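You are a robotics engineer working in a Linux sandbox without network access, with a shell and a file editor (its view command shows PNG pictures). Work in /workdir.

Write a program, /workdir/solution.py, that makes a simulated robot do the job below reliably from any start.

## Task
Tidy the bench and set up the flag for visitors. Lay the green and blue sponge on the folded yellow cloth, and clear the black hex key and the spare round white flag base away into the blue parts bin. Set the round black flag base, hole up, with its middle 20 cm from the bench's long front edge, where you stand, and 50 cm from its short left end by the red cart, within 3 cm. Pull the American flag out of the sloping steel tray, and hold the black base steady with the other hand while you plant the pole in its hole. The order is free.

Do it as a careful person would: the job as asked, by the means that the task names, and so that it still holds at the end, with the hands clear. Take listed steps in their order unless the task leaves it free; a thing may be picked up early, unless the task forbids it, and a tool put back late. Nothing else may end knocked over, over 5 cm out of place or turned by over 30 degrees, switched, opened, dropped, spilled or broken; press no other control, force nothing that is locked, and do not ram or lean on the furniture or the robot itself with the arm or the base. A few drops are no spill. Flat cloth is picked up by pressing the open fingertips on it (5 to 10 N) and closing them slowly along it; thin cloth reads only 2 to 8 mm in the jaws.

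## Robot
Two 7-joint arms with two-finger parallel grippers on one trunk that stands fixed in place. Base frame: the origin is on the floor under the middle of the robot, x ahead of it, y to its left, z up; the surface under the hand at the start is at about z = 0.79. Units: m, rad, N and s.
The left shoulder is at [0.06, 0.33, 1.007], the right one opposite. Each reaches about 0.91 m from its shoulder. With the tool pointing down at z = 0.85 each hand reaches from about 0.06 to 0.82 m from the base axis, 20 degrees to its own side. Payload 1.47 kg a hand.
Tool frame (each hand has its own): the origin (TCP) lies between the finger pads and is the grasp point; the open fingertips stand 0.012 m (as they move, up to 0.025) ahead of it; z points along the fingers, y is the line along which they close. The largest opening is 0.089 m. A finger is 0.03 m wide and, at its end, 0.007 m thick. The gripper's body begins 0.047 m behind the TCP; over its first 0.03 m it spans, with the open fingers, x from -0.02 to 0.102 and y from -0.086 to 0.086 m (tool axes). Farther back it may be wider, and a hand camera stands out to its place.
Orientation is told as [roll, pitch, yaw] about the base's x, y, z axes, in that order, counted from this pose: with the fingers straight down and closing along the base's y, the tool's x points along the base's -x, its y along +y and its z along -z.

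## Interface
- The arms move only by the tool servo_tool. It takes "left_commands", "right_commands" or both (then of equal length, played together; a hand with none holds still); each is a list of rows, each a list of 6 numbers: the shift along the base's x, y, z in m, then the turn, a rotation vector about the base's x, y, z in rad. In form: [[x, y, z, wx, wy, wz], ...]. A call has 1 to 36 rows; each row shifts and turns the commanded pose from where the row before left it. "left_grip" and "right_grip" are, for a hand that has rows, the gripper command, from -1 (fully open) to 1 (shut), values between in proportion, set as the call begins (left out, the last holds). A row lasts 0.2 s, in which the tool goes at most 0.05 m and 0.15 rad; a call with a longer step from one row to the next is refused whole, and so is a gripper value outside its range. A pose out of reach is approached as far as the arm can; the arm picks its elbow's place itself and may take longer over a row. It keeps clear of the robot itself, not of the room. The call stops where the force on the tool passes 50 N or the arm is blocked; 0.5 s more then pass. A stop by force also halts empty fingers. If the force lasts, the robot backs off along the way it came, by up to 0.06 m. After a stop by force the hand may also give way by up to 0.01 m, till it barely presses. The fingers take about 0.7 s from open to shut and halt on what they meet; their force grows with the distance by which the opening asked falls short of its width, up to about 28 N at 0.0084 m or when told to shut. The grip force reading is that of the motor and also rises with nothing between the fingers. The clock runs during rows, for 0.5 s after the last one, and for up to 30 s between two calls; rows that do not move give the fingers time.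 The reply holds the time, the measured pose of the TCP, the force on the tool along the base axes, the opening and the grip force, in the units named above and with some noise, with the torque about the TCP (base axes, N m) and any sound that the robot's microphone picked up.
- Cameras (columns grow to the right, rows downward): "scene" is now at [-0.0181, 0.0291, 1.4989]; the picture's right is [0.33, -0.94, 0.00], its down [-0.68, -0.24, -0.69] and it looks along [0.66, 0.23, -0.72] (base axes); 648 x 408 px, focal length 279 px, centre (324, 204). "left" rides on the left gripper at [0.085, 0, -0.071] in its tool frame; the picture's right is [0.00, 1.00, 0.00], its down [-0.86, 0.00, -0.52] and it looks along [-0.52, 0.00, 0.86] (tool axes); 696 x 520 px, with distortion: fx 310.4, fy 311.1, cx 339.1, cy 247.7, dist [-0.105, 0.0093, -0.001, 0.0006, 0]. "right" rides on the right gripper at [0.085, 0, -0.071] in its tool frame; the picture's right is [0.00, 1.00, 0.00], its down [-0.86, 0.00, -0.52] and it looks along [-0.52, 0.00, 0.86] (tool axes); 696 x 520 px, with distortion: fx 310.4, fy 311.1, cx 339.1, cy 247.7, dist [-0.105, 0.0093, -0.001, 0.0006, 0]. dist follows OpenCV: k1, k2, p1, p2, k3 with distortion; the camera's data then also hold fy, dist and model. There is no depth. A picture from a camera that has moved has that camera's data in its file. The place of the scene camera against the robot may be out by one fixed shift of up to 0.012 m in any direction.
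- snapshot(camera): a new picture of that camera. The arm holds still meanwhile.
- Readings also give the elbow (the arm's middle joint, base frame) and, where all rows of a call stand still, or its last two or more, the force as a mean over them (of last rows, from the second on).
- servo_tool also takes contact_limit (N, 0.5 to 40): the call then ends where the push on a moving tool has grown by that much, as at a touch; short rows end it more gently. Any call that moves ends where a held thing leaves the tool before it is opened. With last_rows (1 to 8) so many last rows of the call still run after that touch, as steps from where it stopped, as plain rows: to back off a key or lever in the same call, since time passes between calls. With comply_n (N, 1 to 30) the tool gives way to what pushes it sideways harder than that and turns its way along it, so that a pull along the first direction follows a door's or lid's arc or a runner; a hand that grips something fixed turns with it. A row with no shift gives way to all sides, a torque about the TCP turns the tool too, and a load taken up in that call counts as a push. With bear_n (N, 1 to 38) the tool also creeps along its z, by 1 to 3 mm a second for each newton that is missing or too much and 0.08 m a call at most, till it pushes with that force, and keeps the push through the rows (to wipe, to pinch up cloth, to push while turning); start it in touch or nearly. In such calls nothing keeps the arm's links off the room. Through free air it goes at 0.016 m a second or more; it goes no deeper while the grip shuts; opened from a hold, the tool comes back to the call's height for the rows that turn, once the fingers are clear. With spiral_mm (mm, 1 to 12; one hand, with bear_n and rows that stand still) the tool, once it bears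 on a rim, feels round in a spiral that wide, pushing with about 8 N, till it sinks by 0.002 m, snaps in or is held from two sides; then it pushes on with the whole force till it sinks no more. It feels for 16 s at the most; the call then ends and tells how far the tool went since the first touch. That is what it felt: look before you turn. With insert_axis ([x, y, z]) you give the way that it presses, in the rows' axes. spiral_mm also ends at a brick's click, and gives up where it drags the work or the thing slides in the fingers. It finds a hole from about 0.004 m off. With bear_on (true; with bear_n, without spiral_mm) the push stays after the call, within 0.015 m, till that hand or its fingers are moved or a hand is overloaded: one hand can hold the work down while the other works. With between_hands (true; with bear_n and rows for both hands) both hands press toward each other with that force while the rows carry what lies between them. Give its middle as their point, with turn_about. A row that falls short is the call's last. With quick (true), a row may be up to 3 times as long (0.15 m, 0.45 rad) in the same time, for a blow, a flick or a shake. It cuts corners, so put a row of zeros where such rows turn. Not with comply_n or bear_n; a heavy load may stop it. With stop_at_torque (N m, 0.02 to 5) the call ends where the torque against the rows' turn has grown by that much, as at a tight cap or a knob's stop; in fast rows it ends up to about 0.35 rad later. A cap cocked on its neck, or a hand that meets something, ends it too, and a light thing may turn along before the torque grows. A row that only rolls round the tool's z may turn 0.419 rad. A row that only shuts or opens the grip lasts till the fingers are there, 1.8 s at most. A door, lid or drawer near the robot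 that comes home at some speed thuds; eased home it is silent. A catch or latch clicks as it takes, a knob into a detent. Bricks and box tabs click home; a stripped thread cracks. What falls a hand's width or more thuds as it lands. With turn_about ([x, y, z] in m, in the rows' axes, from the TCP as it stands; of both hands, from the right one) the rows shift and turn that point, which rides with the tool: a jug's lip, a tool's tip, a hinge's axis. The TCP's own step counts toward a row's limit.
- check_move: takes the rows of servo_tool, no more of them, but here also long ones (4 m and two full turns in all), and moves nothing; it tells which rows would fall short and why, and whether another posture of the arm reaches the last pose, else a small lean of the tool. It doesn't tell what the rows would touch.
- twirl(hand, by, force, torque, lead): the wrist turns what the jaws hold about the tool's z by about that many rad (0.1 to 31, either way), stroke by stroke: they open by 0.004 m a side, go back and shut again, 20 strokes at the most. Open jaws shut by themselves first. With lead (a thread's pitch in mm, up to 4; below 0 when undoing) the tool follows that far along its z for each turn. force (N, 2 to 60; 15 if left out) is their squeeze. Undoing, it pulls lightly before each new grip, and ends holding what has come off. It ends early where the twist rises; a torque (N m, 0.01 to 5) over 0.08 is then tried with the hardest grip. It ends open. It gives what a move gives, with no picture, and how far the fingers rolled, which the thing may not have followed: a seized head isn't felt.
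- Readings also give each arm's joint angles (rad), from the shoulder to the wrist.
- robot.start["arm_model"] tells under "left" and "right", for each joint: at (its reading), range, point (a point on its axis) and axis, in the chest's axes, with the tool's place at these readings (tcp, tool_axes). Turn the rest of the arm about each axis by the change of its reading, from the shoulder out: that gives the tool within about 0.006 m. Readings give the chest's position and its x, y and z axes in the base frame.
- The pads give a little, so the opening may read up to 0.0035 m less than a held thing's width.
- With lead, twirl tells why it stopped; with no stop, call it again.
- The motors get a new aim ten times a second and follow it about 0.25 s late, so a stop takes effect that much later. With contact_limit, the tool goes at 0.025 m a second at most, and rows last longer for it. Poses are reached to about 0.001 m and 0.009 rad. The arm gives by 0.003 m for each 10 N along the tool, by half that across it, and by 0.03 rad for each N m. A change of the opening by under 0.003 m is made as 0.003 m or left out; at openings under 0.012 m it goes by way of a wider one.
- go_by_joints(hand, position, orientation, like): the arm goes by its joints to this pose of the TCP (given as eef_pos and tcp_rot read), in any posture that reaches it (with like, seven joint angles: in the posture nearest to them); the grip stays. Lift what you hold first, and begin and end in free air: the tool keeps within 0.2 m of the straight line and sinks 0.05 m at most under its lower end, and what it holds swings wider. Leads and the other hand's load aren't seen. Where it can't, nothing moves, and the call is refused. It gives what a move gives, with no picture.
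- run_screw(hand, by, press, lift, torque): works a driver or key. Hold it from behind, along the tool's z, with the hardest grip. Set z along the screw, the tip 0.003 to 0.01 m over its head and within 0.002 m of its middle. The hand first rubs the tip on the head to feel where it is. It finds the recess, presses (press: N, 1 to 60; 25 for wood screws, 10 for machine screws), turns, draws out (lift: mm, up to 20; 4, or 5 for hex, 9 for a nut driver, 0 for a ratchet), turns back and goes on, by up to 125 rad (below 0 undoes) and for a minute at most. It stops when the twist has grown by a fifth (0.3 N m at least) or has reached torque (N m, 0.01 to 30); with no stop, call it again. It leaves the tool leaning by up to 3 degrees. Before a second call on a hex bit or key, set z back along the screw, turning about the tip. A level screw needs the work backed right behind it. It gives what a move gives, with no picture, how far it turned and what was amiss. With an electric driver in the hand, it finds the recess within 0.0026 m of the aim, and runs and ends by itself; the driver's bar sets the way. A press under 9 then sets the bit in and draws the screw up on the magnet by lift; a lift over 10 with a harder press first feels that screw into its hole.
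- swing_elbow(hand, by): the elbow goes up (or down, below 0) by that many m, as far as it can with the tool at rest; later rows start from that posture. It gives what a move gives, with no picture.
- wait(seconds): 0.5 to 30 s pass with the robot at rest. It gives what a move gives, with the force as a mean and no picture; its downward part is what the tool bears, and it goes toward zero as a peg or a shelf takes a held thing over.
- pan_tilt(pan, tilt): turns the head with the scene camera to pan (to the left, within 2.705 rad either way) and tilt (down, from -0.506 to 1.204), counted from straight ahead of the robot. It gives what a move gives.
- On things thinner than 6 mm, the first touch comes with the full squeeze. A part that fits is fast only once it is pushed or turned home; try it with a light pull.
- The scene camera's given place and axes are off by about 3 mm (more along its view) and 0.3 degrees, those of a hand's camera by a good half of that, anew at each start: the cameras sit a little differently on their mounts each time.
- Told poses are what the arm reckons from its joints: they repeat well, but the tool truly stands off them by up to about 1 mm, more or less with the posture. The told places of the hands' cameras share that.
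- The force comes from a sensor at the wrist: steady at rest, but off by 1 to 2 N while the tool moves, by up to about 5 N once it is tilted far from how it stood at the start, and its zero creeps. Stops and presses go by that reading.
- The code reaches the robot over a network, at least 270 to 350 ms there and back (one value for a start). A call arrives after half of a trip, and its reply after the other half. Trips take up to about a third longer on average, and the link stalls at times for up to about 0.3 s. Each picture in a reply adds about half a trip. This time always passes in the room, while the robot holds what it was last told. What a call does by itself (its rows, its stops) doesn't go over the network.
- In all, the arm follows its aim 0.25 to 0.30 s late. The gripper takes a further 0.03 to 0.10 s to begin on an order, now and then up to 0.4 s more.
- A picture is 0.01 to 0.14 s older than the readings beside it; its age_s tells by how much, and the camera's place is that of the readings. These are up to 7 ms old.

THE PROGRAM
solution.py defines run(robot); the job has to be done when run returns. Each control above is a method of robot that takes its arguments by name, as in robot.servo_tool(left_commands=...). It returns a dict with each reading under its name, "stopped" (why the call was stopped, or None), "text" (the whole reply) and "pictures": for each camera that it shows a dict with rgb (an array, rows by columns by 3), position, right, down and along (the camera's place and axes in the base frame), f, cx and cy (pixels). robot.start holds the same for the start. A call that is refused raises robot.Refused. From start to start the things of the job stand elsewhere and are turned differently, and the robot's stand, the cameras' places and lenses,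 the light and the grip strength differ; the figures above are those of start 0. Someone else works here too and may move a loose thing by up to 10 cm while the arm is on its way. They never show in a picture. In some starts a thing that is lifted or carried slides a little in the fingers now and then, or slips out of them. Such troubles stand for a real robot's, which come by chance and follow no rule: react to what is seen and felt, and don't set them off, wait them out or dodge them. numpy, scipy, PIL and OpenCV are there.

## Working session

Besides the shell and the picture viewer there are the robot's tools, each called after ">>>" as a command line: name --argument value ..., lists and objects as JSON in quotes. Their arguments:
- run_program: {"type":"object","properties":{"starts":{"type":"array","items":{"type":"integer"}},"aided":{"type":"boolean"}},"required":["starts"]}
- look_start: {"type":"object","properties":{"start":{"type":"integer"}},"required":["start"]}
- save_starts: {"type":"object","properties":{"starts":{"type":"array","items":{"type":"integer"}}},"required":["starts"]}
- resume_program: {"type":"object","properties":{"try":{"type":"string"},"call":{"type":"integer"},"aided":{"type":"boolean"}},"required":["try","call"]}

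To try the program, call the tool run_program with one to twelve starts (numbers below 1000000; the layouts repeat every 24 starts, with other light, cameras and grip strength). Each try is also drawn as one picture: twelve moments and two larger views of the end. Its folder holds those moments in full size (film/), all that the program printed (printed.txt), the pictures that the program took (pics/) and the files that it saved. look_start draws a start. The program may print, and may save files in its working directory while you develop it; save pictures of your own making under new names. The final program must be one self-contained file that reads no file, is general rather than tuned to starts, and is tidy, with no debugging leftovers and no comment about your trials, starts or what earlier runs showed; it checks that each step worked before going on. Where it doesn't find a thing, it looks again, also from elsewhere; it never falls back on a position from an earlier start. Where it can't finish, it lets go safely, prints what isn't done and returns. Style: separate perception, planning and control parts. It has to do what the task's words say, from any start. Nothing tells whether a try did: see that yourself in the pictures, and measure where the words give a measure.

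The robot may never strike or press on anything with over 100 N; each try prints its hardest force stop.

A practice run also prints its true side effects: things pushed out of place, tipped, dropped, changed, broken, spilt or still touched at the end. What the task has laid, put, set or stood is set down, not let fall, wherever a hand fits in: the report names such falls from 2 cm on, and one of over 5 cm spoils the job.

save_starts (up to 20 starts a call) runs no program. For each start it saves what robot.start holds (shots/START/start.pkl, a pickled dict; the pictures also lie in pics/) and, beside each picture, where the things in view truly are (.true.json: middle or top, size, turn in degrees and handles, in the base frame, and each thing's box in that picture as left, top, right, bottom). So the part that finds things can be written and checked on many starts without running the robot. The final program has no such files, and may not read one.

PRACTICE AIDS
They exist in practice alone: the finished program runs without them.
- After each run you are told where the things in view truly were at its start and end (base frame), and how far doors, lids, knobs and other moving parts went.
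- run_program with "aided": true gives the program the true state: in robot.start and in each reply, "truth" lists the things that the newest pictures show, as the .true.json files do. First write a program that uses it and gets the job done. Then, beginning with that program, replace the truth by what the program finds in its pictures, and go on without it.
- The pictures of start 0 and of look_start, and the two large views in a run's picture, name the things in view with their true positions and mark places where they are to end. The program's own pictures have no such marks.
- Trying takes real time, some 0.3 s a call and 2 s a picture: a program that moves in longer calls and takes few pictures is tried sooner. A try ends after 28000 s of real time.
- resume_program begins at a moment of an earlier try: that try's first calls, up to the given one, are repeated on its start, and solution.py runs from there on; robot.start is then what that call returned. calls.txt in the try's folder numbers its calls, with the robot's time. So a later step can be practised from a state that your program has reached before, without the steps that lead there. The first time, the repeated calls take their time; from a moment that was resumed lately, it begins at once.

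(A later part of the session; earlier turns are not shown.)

```bash
cd /workdir && cat dev/devlog.py | head -120; cat dev/build.py
```

```text
import time as _time, pickle as _pickle
np.set_printoptions(precision=4, suppress=True, linewidth=220)
DEV = {"n": 0, "truth": {}, "t0": _time.process_time(), "pics": 0, "bench_y": None}
import builtins as _b, os as _os, sys as _sys
_LOG = _sys.stdout if _os.environ.get("DEVOUT") or _os.getcwd() == "/workdir" and __name__ == "solution" else open("log.txt", "w", buffering=1)
def dev_log(*a):
    _b.print(f"[{DEV['n']:3d}]", *a, file=_LOG)
def print(*a):
    _b.print(*a)
    if _LOG is not _sys.stdout: dev_log("PRINT", *a)
def dev_truth(reply):
    tr = reply.get("truth") if hasattr(reply, "get") else None
    if not tr: return
    things = tr["things"] if isinstance(tr, dict) and "things" in tr else tr
    if isinstance(things, dict): things = [t for v in things.values() for t in (v["things"] if isinstance(v, dict) else v)]
    for t in things:
        if not isinstance(t, dict): continue
        n = {'folded cleaning cloth': 'cloth', 'parts bin': 'bin', 'hex key': 'key', 'pin block': 'block', 'small american flag': 'flag', "black stand's hole": 'hole'}.get(t["name"], t["name"])
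        if n == 'flag desk stand': DEV["truth"].setdefault('_stands', []).append(t); DEV["truth"]['_stands'] = DEV["truth"]['_stands'][-2:]
        DEV["truth"][n] = t
def dev_call(body, control, args, reply):
    DEV["n"] += 1
    dev_truth(reply)
    if control == "snapshot":
        cam = args["camera"]
        _pickle.dump({"readings": {k: v for k, v in body.readings.items() if k not in ("pictures", "text")}, "truth": reply.get("truth"), "holds": {s: h and dict(h.__dict__, place=getattr(h, 'place', None) and h.place.__dict__) for s, h in body.holds.items()}}, open(f"state_{DEV['n']:03d}.pkl", "wb"))
        dev_log("   snap", cam); return
    side = args.get("hand") or ("left" if "left_commands" in args else "right")
    extra = {k: (round(v, 2) if isinstance(v, float) else v) for k, v in args.items() if k not in ("hand", "position", "orientation", "like", "left_commands", "right_commands")}
    sound = [l for l in reply["text"].split("\n") if "sound" in l.lower() or "heard" in l.lower() or "spiral" in l.lower() or "felt" in l.lower()]
    dev_log("  ", control[:5], side[0], extra or "", "p", body.reading(side, "eef_pos"), "w", body.width(side), "gf", body.reading(side, "grip_force"), "F", body.reading(side, "ft_force"), "t", reply["time"], "cpu", round(_time.process_time() - DEV["t0"]), ("STOP " + str(reply["stopped"])) if reply["stopped"] else "", sound or "")
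def dev_seen(job, name, place):
    if not DEV["truth"]: dev_truth(job.start)
    if place is None: return dev_log("seen", name, None)
    T = DEV["truth"]; t = T.get(name); e = ""
    if name in ("white", "black") and T.get('_stands'):
        t = min(T['_stands'], key=lambda t: np.linalg.norm(np.array(t["centre"][:2]) - place.point[:2]))
    if t and "centre" in t:
        c = np.array(t["centre"][:2])
        if name == "key" and "yaw" in t: c = c + .0155 * heading(np.radians(t['yaw'] - 90))[:2] - .001 * heading(np.radians(t['yaw']))[:2]
        e = f"err {np.round((place.point[:2] - c) * 1e3, 1)} tyaw {t.get('yaw')} tilt {t.get('tilt')}"
    dev_log("seen", name, place.point, f"yaw {np.degrees(place.yaw):.0f} q {place.quality:.2f}", place.form, e)
def dev_bench(job):
    dev_log("bench", job.scene.bench.point, round(np.degrees(job.scene.bench.yaw), 2), "goal", job.scene.goal())
def dev_plan(name, side, st, relay=False):
    z = st.axes[:, 2]
    dev_log("PLAN", name, side, "relay" if relay else "", "cost", round(float(st.cost), 2), st.point, "z", np.round(z, 2), "x", np.round(st.axes[:, 0], 2), "back", st.back, "q", np.round(st.joints, 2))
def dev_resume(robot, cls, start_no):
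    """A job object for a resumed try: the arm model and the scene come from the saved start."""
    class Fake:
        Refused = robot.Refused
        start = _pickle.load(open(f"/workdir/shots/{start_no}/start.pkl", "rb"))
    job = cls(Fake()); pictures = [Fake.start["pictures"][s] for s in SIDES]
    job.scene = Scene(job.bench_from(dict(zip(SIDES, pictures))))
    job.notice(FINDERS, [job.view(s, p) for s, p in zip(SIDES, pictures)])
    job.body.robot = robot; job.body.call("wait", seconds=0.5)
    return job
def dev_pole(what, pole):
    t = DEV["truth"].get("flag")
    dev_log("pole", what, pole.tip, pole.axis, "centre", pole.at(0.139), "truth", t and (t["centre"], t.get("tilt")), DEV["truth"].get("hole", {}).get("top"))
def dev_trace(trouble):
    import traceback
    if not isinstance(trouble, Mishap): print("CRASH", traceback.format_exc())
import sys,glob,re
final='final' in sys.argv
parts=[open(f).read().rstrip('\n')+'\n' for f in sorted(glob.glob('/workdir/src/p*.py'))]
if final:
    s='\n\n'.join(parts); s=''.join(l for l in s.splitlines(True) if not l.rstrip().endswith('#DEV'))
else:
    s='\n\n'.join(parts[:1]+[open('/workdir/dev/devlog.py').read()]+parts[1:])
    for a in sys.argv[1:]:
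        if a.endswith('.py'): s+='\n\n'+open(a).read()
compile(s,'solution.py','exec'); open('/workdir/solution.py','w').write(s); print(len(s.splitlines()),'lines')
```

>>> run_program --starts '[12,13,14,15,16,17,18,19,20,21,22,23]' --aided false

```text
start 12: the program ran to its end; ended at 424 s after 176 calls; force stops 0; side effects: none; picture: runs/072_start12/film.png
truly, at the start (base frame, m): sponge middle [0.375, 0.329, 0.806]; folded cleaning cloth middle [0.28, 0.497, 0.8], turned 136.0 degrees; flag desk stand middle [0.555, 0.207, 0.806], turned 88.0 degrees; demo bench top [0.59, 0.04, 0.79], turned -90.0 degrees; small american flag middle [0.678, 0.482, 1.081], turned 124.0 degrees; black stand's hole top [0.555, 0.207, 0.797], turned 88.0 degrees; flag desk stand middle [0.54, 0.536, 0.806], turned 15.0 degrees; parts bin middle [0.248, 0.314, 0.822], turned -178.0 degrees; hex key middle [0.551, 0.408, 0.792], turned 143.0 degrees; flag cloth middle [0.697, 0.541, 1.105], its own corners [[0.675, 0.489, 1.092], [0.707, 0.579, 1.024], [0.779, 0.546, 1.088], [0.676, 0.514, 1.189]], 35% lying open; bolt middle [0.263, 0.315, 0.803], turned -88.0 degrees; locating pin middle [0.548, -0.008, 0.845], turned -90.0 degrees; nut middle [0.225, 0.333, 0.798], turned -88.0 degrees; locating pin middle [0.548, -0.026, 0.845], turned -90.0 degrees; locating pin middle [0.548, -0.044, 0.845], turned -90.0 degrees
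truly, at the end (base frame, m): sponge middle [0.276, 0.494, 0.826]; folded cleaning cloth middle [0.28, 0.497, 0.8], turned 136.0 degrees; flag desk stand middle [0.417, 0.221, 0.806], turned 67.0 degrees; demo bench top [0.59, 0.04, 0.79], turned -90.0 degrees; small american flag middle [0.423, 0.224, 0.937], turned 78.0 degrees; black stand's hole top [0.417, 0.221, 0.797], turned 67.0 degrees; flag desk stand middle [0.245, 0.31, 0.821], turned -48.0 degrees; parts bin middle [0.248, 0.314, 0.822], turned -178.0 degrees; hex key middle [0.264, 0.31, 0.796], turned -88.0 degrees; small checkered flag middle [0.534, -0.577, 0.937], turned 90.0 degrees; flag cloth middle [0.576, -0.558, 0.968], its own corners [[0.535, -0.573, 0.949], [0.609, -0.535, 0.889], [0.616, -0.623, 0.94], [0.538, -0.57, 1.05]], 37% lying open; flag cloth middle [0.469, 0.237, 0.968], its own corners [[0.424, 0.228, 0.949], [0.51, 0.258, 0.892], [0.506, 0.169, 0.941], [0.429, 0.23, 1.05]], 40% lying open; flag desk stand middle [0.53, -0.58, 0.806], turned -90.0 degrees
truly, parts that move: kitchen scale tare button slides from 0 (shut) to 2 (open) mm: -0 at the start, -0 to -0 on the way, -0 at the end; turntable plate turns from 0 (shut) to 360 (open) degrees: 0 at the start, 0 to 0 on the way, 0 at the end
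The bench is tidy and the flag stands.

start 13: the program ran to its end; ended at 414 s after 179 calls; force stops 0; side effects: none; picture: runs/072_start13/film.png
truly, at the start (base frame, m): sponge middle [0.644, 0.048, 0.806]; folded cleaning cloth middle [0.304, 0.429, 0.8], turned -154.0 degrees; flag desk stand middle [0.527, -0.093, 0.806], turned 84.0 degrees; demo bench top [0.59, -0.16, 0.79], turned -90.0 degrees; small american flag middle [0.678, 0.282, 1.081], turned 124.0 degrees; black stand's hole top [0.527, -0.093, 0.797], turned 84.0 degrees; flag desk stand middle [0.564, 0.301, 0.806], turned 78.0 degrees; parts bin middle [0.271, 0.203, 0.822], turned -7.0 degrees; hex key middle [0.38, 0.168, 0.792], turned -102.0 degrees; locating pin middle [0.548, -0.193, 0.845], turned -90.0 degrees; locating pin middle [0.548, -0.211, 0.845], turned -90.0 degrees; locating pin middle [0.548, -0.229, 0.845], turned -90.0 degrees
truly, at the end (base frame, m): sponge middle [0.309, 0.427, 0.826]; folded cleaning cloth middle [0.304, 0.429, 0.8], turned -154.0 degrees; flag desk stand middle [0.418, 0.031, 0.806], turned 54.0 degrees; demo bench top [0.59, -0.16, 0.79], turned -90.0 degrees; small american flag middle [0.424, 0.032, 0.937], turned 90.0 degrees; black stand's hole top [0.418, 0.031, 0.797], turned 54.0 degrees; flag desk stand middle [0.276, 0.202, 0.821], turned -64.0 degrees; parts bin middle [0.271, 0.203, 0.822], turned -7.0 degrees; hex key middle [0.29, 0.202, 0.796], turned -97.0 degrees; button middle [0.597, -0.48, 0.811], slid to -0.0 (shut 0.0, open 0.002)
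truly, parts that move: button slides from 0 (shut) to 2 (open) mm: -0 at the start, -0 to -0 on the way, -0 at the end; kitchen scale tare button slides from 0 (shut) to 2 (open) mm: -0 at the start, -0 to -0 on the way, -0 at the end
The bench is tidy and the flag stands.

start 14: the program ran to its end; ended at 26 s after 7 calls; force stops 1, the hardest at 57 N; side effects: flag is still touched; flag cloth is still touched; picture: runs/072_start14/film.png
truly, at the start (base frame, m): sponge middle [0.604, 0.096, 0.806]; folded cleaning cloth middle [0.223, 0.423, 0.8], turned 146.0 degrees; flag desk stand middle [0.495, 0.047, 0.806], turned -44.0 degrees; demo bench top [0.54, -0.11, 0.79], turned -90.0 degrees; small american flag middle [0.628, 0.332, 1.081], turned 124.0 degrees; black stand's hole top [0.495, 0.047, 0.797], turned -44.0 degrees; flag desk stand middle [0.457, 0.369, 0.806], turned -17.0 degrees; parts bin middle [0.23, 0.014, 0.822], turned -16.0 degrees; hex key middle [0.517, 0.202, 0.792], turned 177.0 degrees; nut middle [0.246, -0.011, 0.798], turned 74.0 degrees; washer middle [0.258, 0.032, 0.795], turned 74.0 degrees; bolt middle [0.216, 0.018, 0.803], turned 74.0 degrees; flag cloth middle [0.647, 0.391, 1.105], its own corners [[0.625, 0.339, 1.092], [0.657, 0.43, 1.024], [0.729, 0.396, 1.088], [0.626, 0.364, 1.189]], 35% lying open; locating pin middle [0.498, -0.137, 0.845], turned -90.0 degrees; locating pin middle [0.498, -0.155, 0.845], turned -90.0 degrees
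truly, at the end (base frame, m): sponge middle [0.604, 0.096, 0.806]; folded cleaning cloth middle [0.223, 0.423, 0.8], turned 146.0 degrees; flag desk stand middle [0.495, 0.047, 0.806], turned -44.0 degrees; demo bench top [0.54, -0.11, 0.79], turned -90.0 degrees; small american flag middle [0.635, 0.308, 1.085], turned 129.0 degrees; black stand's hole top [0.495, 0.047, 0.797], turned -44.0 degrees; flag desk stand middle [0.457, 0.369, 0.806], turned -17.0 degrees; parts bin middle [0.23, 0.014, 0.822], turned -16.0 degrees; hex key middle [0.517, 0.202, 0.792], turned 177.0 degrees; flag cloth middle [0.661, 0.292, 1.124], its own corners [[0.633, 0.311, 1.098], [0.699, 0.278, 1.047], [0.719, 0.228, 1.131], [0.639, 0.318, 1.198]], 23% lying open; small checkered flag middle [0.484, -0.727, 0.937], turned 90.0 degrees; locating pin middle [0.628, 0.675, 0.896], turned -90.0 degrees; locating pin middle [0.628, 0.691, 0.892], turned -90.0 degrees; flag desk stand middle [0.48, -0.73, 0.806], turned -90.0 degrees; button middle [0.547, -0.43, 0.811], slid to -0.0 (shut 0.0, open 0.002); display turntable plug middle [0.645, -0.729, 0.88], turned 180.0 degrees
truly, parts that move: button slides from 0 (shut) to 2 (open) mm: -0 at the start, -0 to -0 on the way, -0 at the end; kitchen scale tare button slides from 0 (shut) to 2 (open) mm: -0 at the start, -0 to -0 on the way, -0 at the end; turntable plate turns from 0 (shut) to 360 (open) degrees: 0 at the start, 0 to 0 on the way, 0 at the end
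Stopped: the left arm was stopped on its way.
Not done: laying the sponge on the cloth (it was not begun).
Not done: putting the hex key in the bin (it was not begun).
Not done: putting the white base in the bin (it was not begun).
Not done: setting the black base in its place (it was not begun).
Not done: planting the flag (it was not begun).

start 15: the program ran to its end; ended at 443 s after 169 calls; force stops 0; side effects: none; picture: runs/072_start15/film.png
truly, at the start (base frame, m): sponge middle [0.409, -0.018, 0.806]; folded cleaning cloth middle [0.339, 0.265, 0.8], turned 139.0 degrees; flag desk stand middle [0.539, -0.195, 0.806], turned 180.0 degrees; demo bench top [0.59, -0.26, 0.79], turned -90.0 degrees; small american flag middle [0.678, 0.182, 1.081], turned 124.0 degrees; black stand's hole top [0.539, -0.195, 0.797], turned 180.0 degrees; flag desk stand middle [0.549, 0.211, 0.806], turned 176.0 degrees; parts bin middle [0.421, -0.2, 0.822], turned 0.0 degrees; hex key middle [0.25, 0.104, 0.792], turned -20.0 degrees; flag cloth middle [0.697, 0.241, 1.105], its own corners [[0.675, 0.189, 1.092], [0.707, 0.28, 1.024], [0.779, 0.246, 1.088], [0.676, 0.214, 1.189]], 35% lying open
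truly, at the end (base frame, m): sponge middle [0.338, 0.264, 0.826]; folded cleaning cloth middle [0.339, 0.265, 0.8], turned 139.0 degrees; flag desk stand middle [0.417, -0.071, 0.806], turned -180.0 degrees; demo bench top [0.59, -0.26, 0.79], turned -90.0 degrees; small american flag middle [0.678, 0.182, 1.081], turned 124.0 degrees; black stand's hole top [0.417, -0.071, 0.797], turned -180.0 degrees; flag desk stand middle [0.423, -0.208, 0.822], turned 100.0 degrees; parts bin middle [0.421, -0.2, 0.822], turned 0.0 degrees; hex key middle [0.437, -0.211, 0.796], turned -90.0 degrees; button middle [0.597, -0.58, 0.811], slid to -0.0 (shut 0.0, open 0.002)
truly, parts that move: button slides from 0 (shut) to 2 (open) mm: -0 at the start, -0 to -0 on the way, -0 at the end; kitchen scale tare button slides from 0 (shut) to 2 (open) mm: -0 at the start, -0 to -0 on the way, -0 at the end
With the hex key: the right hand lost what it held.
With the black base: the right hand lost what it held.
With the flag: the hands can't both get at the base.
With the flag: the hands can't both get at the base.
With the flag: the hands can't both get at the base.
With the flag: the hands can't both get at the base.
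With the flag: the hands can't both get at the base.
With the flag: the hands can't both get at the base.
With the flag: the hands can't both get at the base.
With the flag: the hands can't both get at the base.
With the flag: the hands can't both get at the base.
With the flag: the hands can't both get at the base.
Not done: planting the flag (too many tries failed).

start 16: the program ran to its end; ended at 420 s after 178 calls; force stops 0; side effects: none; picture: runs/072_start16/film.png
truly, at the start (base frame, m): sponge middle [0.776, 0.026, 0.806]; folded cleaning cloth middle [0.389, 0.382, 0.8], turned -144.0 degrees; flag desk stand middle [0.567, 0.005, 0.806], turned -165.0 degrees; demo bench top [0.64, -0.21, 0.79], turned -90.0 degrees; small american flag middle [0.728, 0.232, 1.081], turned 124.0 degrees; black stand's hole top [0.567, 0.005, 0.797], turned -165.0 degrees; flag desk stand middle [0.541, 0.319, 0.806], turned -10.0 degrees; parts bin middle [0.321, -0.011, 0.822], turned -149.0 degrees; hex key middle [0.453, 0.219, 0.792], turned 80.0 degrees
truly, at the end (base frame, m): sponge middle [0.386, 0.377, 0.826]; folded cleaning cloth middle [0.389, 0.382, 0.8], turned -144.0 degrees; flag desk stand middle [0.463, -0.022, 0.806], turned -153.0 degrees; demo bench top [0.64, -0.21, 0.79], turned -90.0 degrees; small american flag middle [0.467, -0.019, 0.937], turned 81.0 degrees; black stand's hole top [0.463, -0.022, 0.797], turned -153.0 degrees; flag desk stand middle [0.312, -0.008, 0.821], turned 15.0 degrees; parts bin middle [0.321, -0.011, 0.822], turned -149.0 degrees; hex key middle [0.303, -0.015, 0.796], turned 121.0 degrees
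truly, parts that move: button slides from 0 (shut) to 2 (open) mm: -0 at the start, -0 to -0 on the way, -0 at the end; kitchen scale tare button slides from 0 (shut) to 2 (open) mm: -0 at the start, -0 to -0 on the way, -0 at the end; turntable plate turns from 0 (shut) to 360 (open) degrees: 0 at the start, 0 to 0 on the way, 0 at the end
With the black base: the left hand lost what it held.
With the flag: the pole has shifted in the hand.
The bench is tidy and the flag stands.

start 17: the program ran to its end; ended at 378 s after 158 calls; force stops 0; side effects: none; picture: runs/072_start17/film.png
truly, at the start (base frame, m): sponge middle [0.789, -0.183, 0.806]; folded cleaning cloth middle [0.447, 0.009, 0.8], turned -77.0 degrees; flag desk stand middle [0.65, -0.269, 0.806], turned -137.0 degrees; demo bench top [0.69, -0.36, 0.79], turned -90.0 degrees; small american flag middle [0.778, 0.082, 1.081], turned 124.0 degrees; black stand's hole top [0.65, -0.269, 0.797], turned -137.0 degrees; flag desk stand middle [0.604, 0.179, 0.806], turned 120.0 degrees; parts bin middle [0.461, -0.323, 0.822], turned -108.0 degrees; hex key middle [0.644, -0.049, 0.792], turned 154.0 degrees
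truly, at the end (base frame, m): sponge middle [0.451, 0.014, 0.826]; folded cleaning cloth middle [0.447, 0.009, 0.8], turned -77.0 degrees; flag desk stand middle [0.52, -0.174, 0.806], turned -143.0 degrees; demo bench top [0.69, -0.36, 0.79], turned -90.0 degrees; small american flag middle [0.523, -0.17, 0.937], turned 94.0 degrees; black stand's hole top [0.52, -0.174, 0.797], turned -143.0 degrees; flag desk stand middle [0.469, -0.325, 0.821], turned 2.0 degrees; parts bin middle [0.461, -0.323, 0.822], turned -108.0 degrees; hex key middle [0.46, -0.335, 0.796], turned 162.0 degrees
truly, parts that move: kitchen scale tare button slides from 0 (shut) to 2 (open) mm: -0 at the start, -0 to -0 on the way, -0 at the end
The bench is tidy and the flag stands.

start 18: the program ran to its end; ended at 425 s after 200 calls; force stops 0; side effects: none; picture: runs/072_start18/film.png
truly, at the start (base frame, m): sponge middle [0.606, 0.25, 0.806]; folded cleaning cloth middle [0.419, 0.463, 0.8], turned 167.0 degrees; flag desk stand middle [0.563, 0.105, 0.806], turned -80.0 degrees; demo bench top [0.64, -0.11, 0.79], turned -90.0 degrees; small american flag middle [0.728, 0.332, 1.081], turned 124.0 degrees; black stand's hole top [0.563, 0.105, 0.797], turned -80.0 degrees; flag desk stand middle [0.603, 0.399, 0.806], turned 69.0 degrees; parts bin middle [0.349, 0.068, 0.822], turned 169.0 degrees; hex key middle [0.398, 0.231, 0.792], turned -104.0 degrees; bolt middle [0.364, 0.065, 0.803], turned -101.0 degrees; washer middle [0.323, 0.047, 0.795], turned -101.0 degrees; nut middle [0.331, 0.092, 0.798], turned -101.0 degrees
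truly, at the end (base frame, m): sponge middle [0.414, 0.459, 0.826]; folded cleaning cloth middle [0.419, 0.463, 0.8], turned 167.0 degrees; flag desk stand middle [0.466, 0.08, 0.806], turned -80.0 degrees; demo bench top [0.64, -0.11, 0.79], turned -90.0 degrees; small american flag middle [0.47, 0.085, 0.937], turned 114.0 degrees; black stand's hole top [0.466, 0.08, 0.797], turned -80.0 degrees; flag desk stand middle [0.343, 0.068, 0.821], turned 41.0 degrees; parts bin middle [0.349, 0.068, 0.822], turned 169.0 degrees; hex key middle [0.363, 0.062, 0.796], turned -100.0 degrees
truly, parts that move: button slides from 0 (shut) to 2 (open) mm: -0 at the start, -0 to -0 on the way, -0 at the end; kitchen scale tare button slides from 0 (shut) to 2 (open) mm: -0 at the start, -0 to -0 on the way, -0 at the end
The bench is tidy and the flag stands.

start 19: the program ran to its end; ended at 1176 s after 501 calls; force stops 0; side effects: bolt tipped; washer tipped; bolt was pushed out of place; screw bin was pushed out of place; bolt is still touched; picture: runs/072_start19/film.png
truly, at the start (base frame, m): sponge middle [0.777, -0.02, 0.806]; folded cleaning cloth middle [0.386, 0.281, 0.8], turned -8.0 degrees; flag desk stand middle [0.618, -0.057, 0.806], turned 131.0 degrees; demo bench top [0.69, -0.26, 0.79], turned -90.0 degrees; small american flag middle [0.778, 0.182, 1.081], turned 124.0 degrees; black stand's hole top [0.618, -0.057, 0.797], turned 131.0 degrees; flag desk stand middle [0.598, 0.272, 0.806], turned -23.0 degrees; parts bin middle [0.365, 0.054, 0.822], turned -94.0 degrees; hex key middle [0.516, 0.133, 0.792], turned 151.0 degrees
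truly, at the end (base frame, m): sponge middle [0.376, 0.295, 0.826]; folded cleaning cloth middle [0.387, 0.279, 0.8], turned -8.0 degrees; flag desk stand middle [0.518, -0.07, 0.806], turned 144.0 degrees; demo bench top [0.69, -0.26, 0.79], turned -90.0 degrees; small american flag middle [0.525, -0.069, 0.937], turned 77.0 degrees; black stand's hole top [0.518, -0.07, 0.797], turned 144.0 degrees; flag desk stand middle [0.598, 0.272, 0.806], turned -23.0 degrees; parts bin middle [0.388, 0.104, 0.032], turned -74.0 degrees; hex key middle [0.473, -0.147, 0.792], turned 150.0 degrees
truly, parts that move: kitchen scale tare button slides from 0 (shut) to 2 (open) mm: -0 at the start, -0 to -0 on the way, -0 at the end; button slides from 0 (shut) to 2 (open) mm: -0 at the start, -0 to -0 on the way, -0 at the end; turntable plate turns from 0 (shut) to 360 (open) degrees: 0 at the start, 0 to 0 on the way, 0 at the end
With the hex key: the parts bin was not found.
Not done: putting the hex key in the bin (the parts bin was not found).
Not done: putting the white base in the bin (the parts bin was not found).

start 20: the program ran to its end; ended at 390 s after 160 calls; force stops 0; side effects: none; picture: runs/072_start20/film.png
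truly, at the start (base frame, m): sponge middle [0.588, 0.191, 0.806]; folded cleaning cloth middle [0.434, 0.158, 0.8], turned 110.0 degrees; flag desk stand middle [0.715, -0.157, 0.806], turned -95.0 degrees; demo bench top [0.74, -0.31, 0.79], turned -90.0 degrees; small american flag middle [0.828, 0.132, 1.081], turned 124.0 degrees; black stand's hole top [0.715, -0.157, 0.797], turned -95.0 degrees; flag desk stand middle [0.709, 0.191, 0.806], turned -24.0 degrees; parts bin middle [0.429, -0.224, 0.822], turned -104.0 degrees; hex key middle [0.463, -0.064, 0.792], turned 85.0 degrees; bolt middle [0.433, -0.21, 0.803], turned -14.0 degrees; nut middle [0.404, -0.24, 0.798], turned -14.0 degrees; washer middle [0.448, -0.252, 0.795], turned -14.0 degrees
truly, at the end (base frame, m): sponge middle [0.431, 0.157, 0.826]; folded cleaning cloth middle [0.434, 0.158, 0.8], turned 110.0 degrees; flag desk stand middle [0.566, -0.122, 0.806], turned -75.0 degrees; demo bench top [0.74, -0.31, 0.79], turned -90.0 degrees; small american flag middle [0.57, -0.12, 0.937], turned 98.0 degrees; black stand's hole top [0.566, -0.122, 0.797], turned -75.0 degrees; flag desk stand middle [0.423, -0.232, 0.821], turned -90.0 degrees; parts bin middle [0.429, -0.224, 0.822], turned -104.0 degrees; hex key middle [0.431, -0.213, 0.796], turned -14.0 degrees
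truly, parts that move: kitchen scale tare button slides from 0 (shut) to 2 (open) mm: -0 at the start, -0 to -0 on the way, -0 at the end
With the white base: the left hand lost what it held.
The bench is tidy and the flag stands.

start 21: the program ran to its end; ended at 441 s after 176 calls; force stops 0; side effects: none; picture: runs/072_start21/film.png
truly, at the start (base frame, m): sponge middle [0.739, -0.137, 0.806]; folded cleaning cloth middle [0.441, 0.265, 0.8], turned -83.0 degrees; flag desk stand middle [0.713, -0.263, 0.806], turned -93.0 degrees; demo bench top [0.74, -0.31, 0.79], turned -90.0 degrees; small american flag middle [0.828, 0.132, 1.081], turned 124.0 degrees; black stand's hole top [0.713, -0.263, 0.797], turned -93.0 degrees; flag desk stand middle [0.698, 0.181, 0.806], turned 95.0 degrees; parts bin middle [0.442, -0.193, 0.822], turned 20.0 degrees; hex key middle [0.556, 0.032, 0.792], turned 8.0 degrees
truly, at the end (base frame, m): sponge middle [0.44, 0.263, 0.826]; folded cleaning cloth middle [0.441, 0.265, 0.8], turned -83.0 degrees; flag desk stand middle [0.569, -0.126, 0.806], turned -113.0 degrees; demo bench top [0.74, -0.31, 0.79], turned -90.0 degrees; small american flag middle [0.575, -0.124, 0.937], turned 98.0 degrees; black stand's hole top [0.569, -0.126, 0.797], turned -113.0 degrees; flag desk stand middle [0.445, -0.199, 0.822], turned 81.0 degrees; parts bin middle [0.442, -0.193, 0.822], turned 20.0 degrees; hex key middle [0.462, -0.195, 0.796], turned -69.0 degrees
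truly, parts that move: turntable plate turns from 0 (shut) to 360 (open) degrees: 0 at the start, 0 to 0 on the way, 0 at the end; kitchen scale tare button slides from 0 (shut) to 2 (open) mm: -0 at the start, -0 to -0 on the way, -0 at the end
With the white base: the left hand lost what it held.
The bench is tidy and the flag stands.

start 22: the program ran to its end; ended at 407 s after 175 calls; force stops 0; side effects: none; picture: runs/072_start22/film.png
truly, at the start (base frame, m): sponge middle [0.806, 0.113, 0.806]; folded cleaning cloth middle [0.474, 0.421, 0.8], turned 100.0 degrees; flag desk stand middle [0.739, -0.034, 0.806], turned 113.0 degrees; demo bench top [0.79, -0.16, 0.79], turned -90.0 degrees; small american flag middle [0.878, 0.282, 1.081], turned 124.0 degrees; black stand's hole top [0.739, -0.034, 0.797], turned 113.0 degrees; flag desk stand middle [0.696, 0.354, 0.806], turned -168.0 degrees; parts bin middle [0.465, 0.031, 0.822], turned -84.0 degrees; hex key middle [0.639, 0.151, 0.792], turned 46.0 degrees
truly, at the end (base frame, m): sponge middle [0.47, 0.418, 0.826]; folded cleaning cloth middle [0.474, 0.421, 0.8], turned 100.0 degrees; flag desk stand middle [0.611, 0.025, 0.806], turned -166.0 degrees; demo bench top [0.79, -0.16, 0.79], turned -90.0 degrees; small american flag middle [0.614, 0.03, 0.937], turned 98.0 degrees; black stand's hole top [0.611, 0.025, 0.797], turned -166.0 degrees; flag desk stand middle [0.463, 0.022, 0.82], turned 130.0 degrees; parts bin middle [0.465, 0.031, 0.822], turned -84.0 degrees; hex key middle [0.457, 0.045, 0.796], turned 6.0 degrees
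truly, parts that move: button slides from 0 (shut) to 2 (open) mm: -0 at the start, -0 to -0 on the way, -0 at the end; kitchen scale tare button slides from 0 (shut) to 2 (open) mm: -0 at the start, -0 to -0 on the way, -0 at the end
The bench is tidy and the flag stands.

start 23: the program ran to its end; ended at 322 s after 116 calls; force stops 0; side effects: none; picture: runs/072_start23/film.png
truly, at the start (base frame, m): sponge middle [0.783, -0.153, 0.806]; folded cleaning cloth middle [0.395, 0.149, 0.8], turned 159.0 degrees; flag desk stand middle [0.627, -0.242, 0.806], turned -53.0 degrees; demo bench top [0.69, -0.36, 0.79], turned -90.0 degrees; small american flag middle [0.778, 0.082, 1.081], turned 124.0 degrees; black stand's hole top [0.627, -0.242, 0.797], turned -53.0 degrees; flag desk stand middle [0.66, 0.112, 0.806], turned -23.0 degrees; parts bin middle [0.383, -0.147, 0.822], turned -167.0 degrees; hex key middle [0.671, -0.013, 0.792], turned 41.0 degrees; bolt middle [0.398, -0.144, 0.803], turned -77.0 degrees; nut middle [0.357, -0.133, 0.798], turned -77.0 degrees; washer middle [0.367, -0.176, 0.795], turned -77.0 degrees
truly, at the end (base frame, m): sponge middle [0.394, 0.149, 0.826]; folded cleaning cloth middle [0.395, 0.149, 0.8], turned 159.0 degrees; flag desk stand middle [0.518, -0.173, 0.806], turned -33.0 degrees; demo bench top [0.69, -0.36, 0.79], turned -90.0 degrees; small american flag middle [0.558, 0.04, 0.793], turned 151.0 degrees; black stand's hole top [0.518, -0.173, 0.797], turned -33.0 degrees; flag desk stand middle [0.385, -0.143, 0.822], turned -166.0 degrees; parts bin middle [0.383, -0.147, 0.822], turned -167.0 degrees; hex key middle [0.371, -0.145, 0.796], turned 104.0 degrees
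truly, parts that move: kitchen scale tare button slides from 0 (shut) to 2 (open) mm: -0 at the start, -0 to -0 on the way, -0 at the end; button slides from 0 (shut) to 2 (open) mm: -0 at the start, -0 to -0 on the way, -0 at the end
With the flag: the hands can't both get at the base.
With the flag: the hands can't both get at the base.
With the flag: the hands can't both get at the base.
With the flag: the hands can't both get at the base.
With the flag: the hands can't both get at the base.
With the flag: the hands can't both get at the base.
With the flag: the hands can't both get at the base.
With the flag: the hands can't both get at the base.
With the flag: the hands can't both get at the base.
With the flag: the hands can't both get at the base.
Not done: planting the flag (too many tries failed).
```

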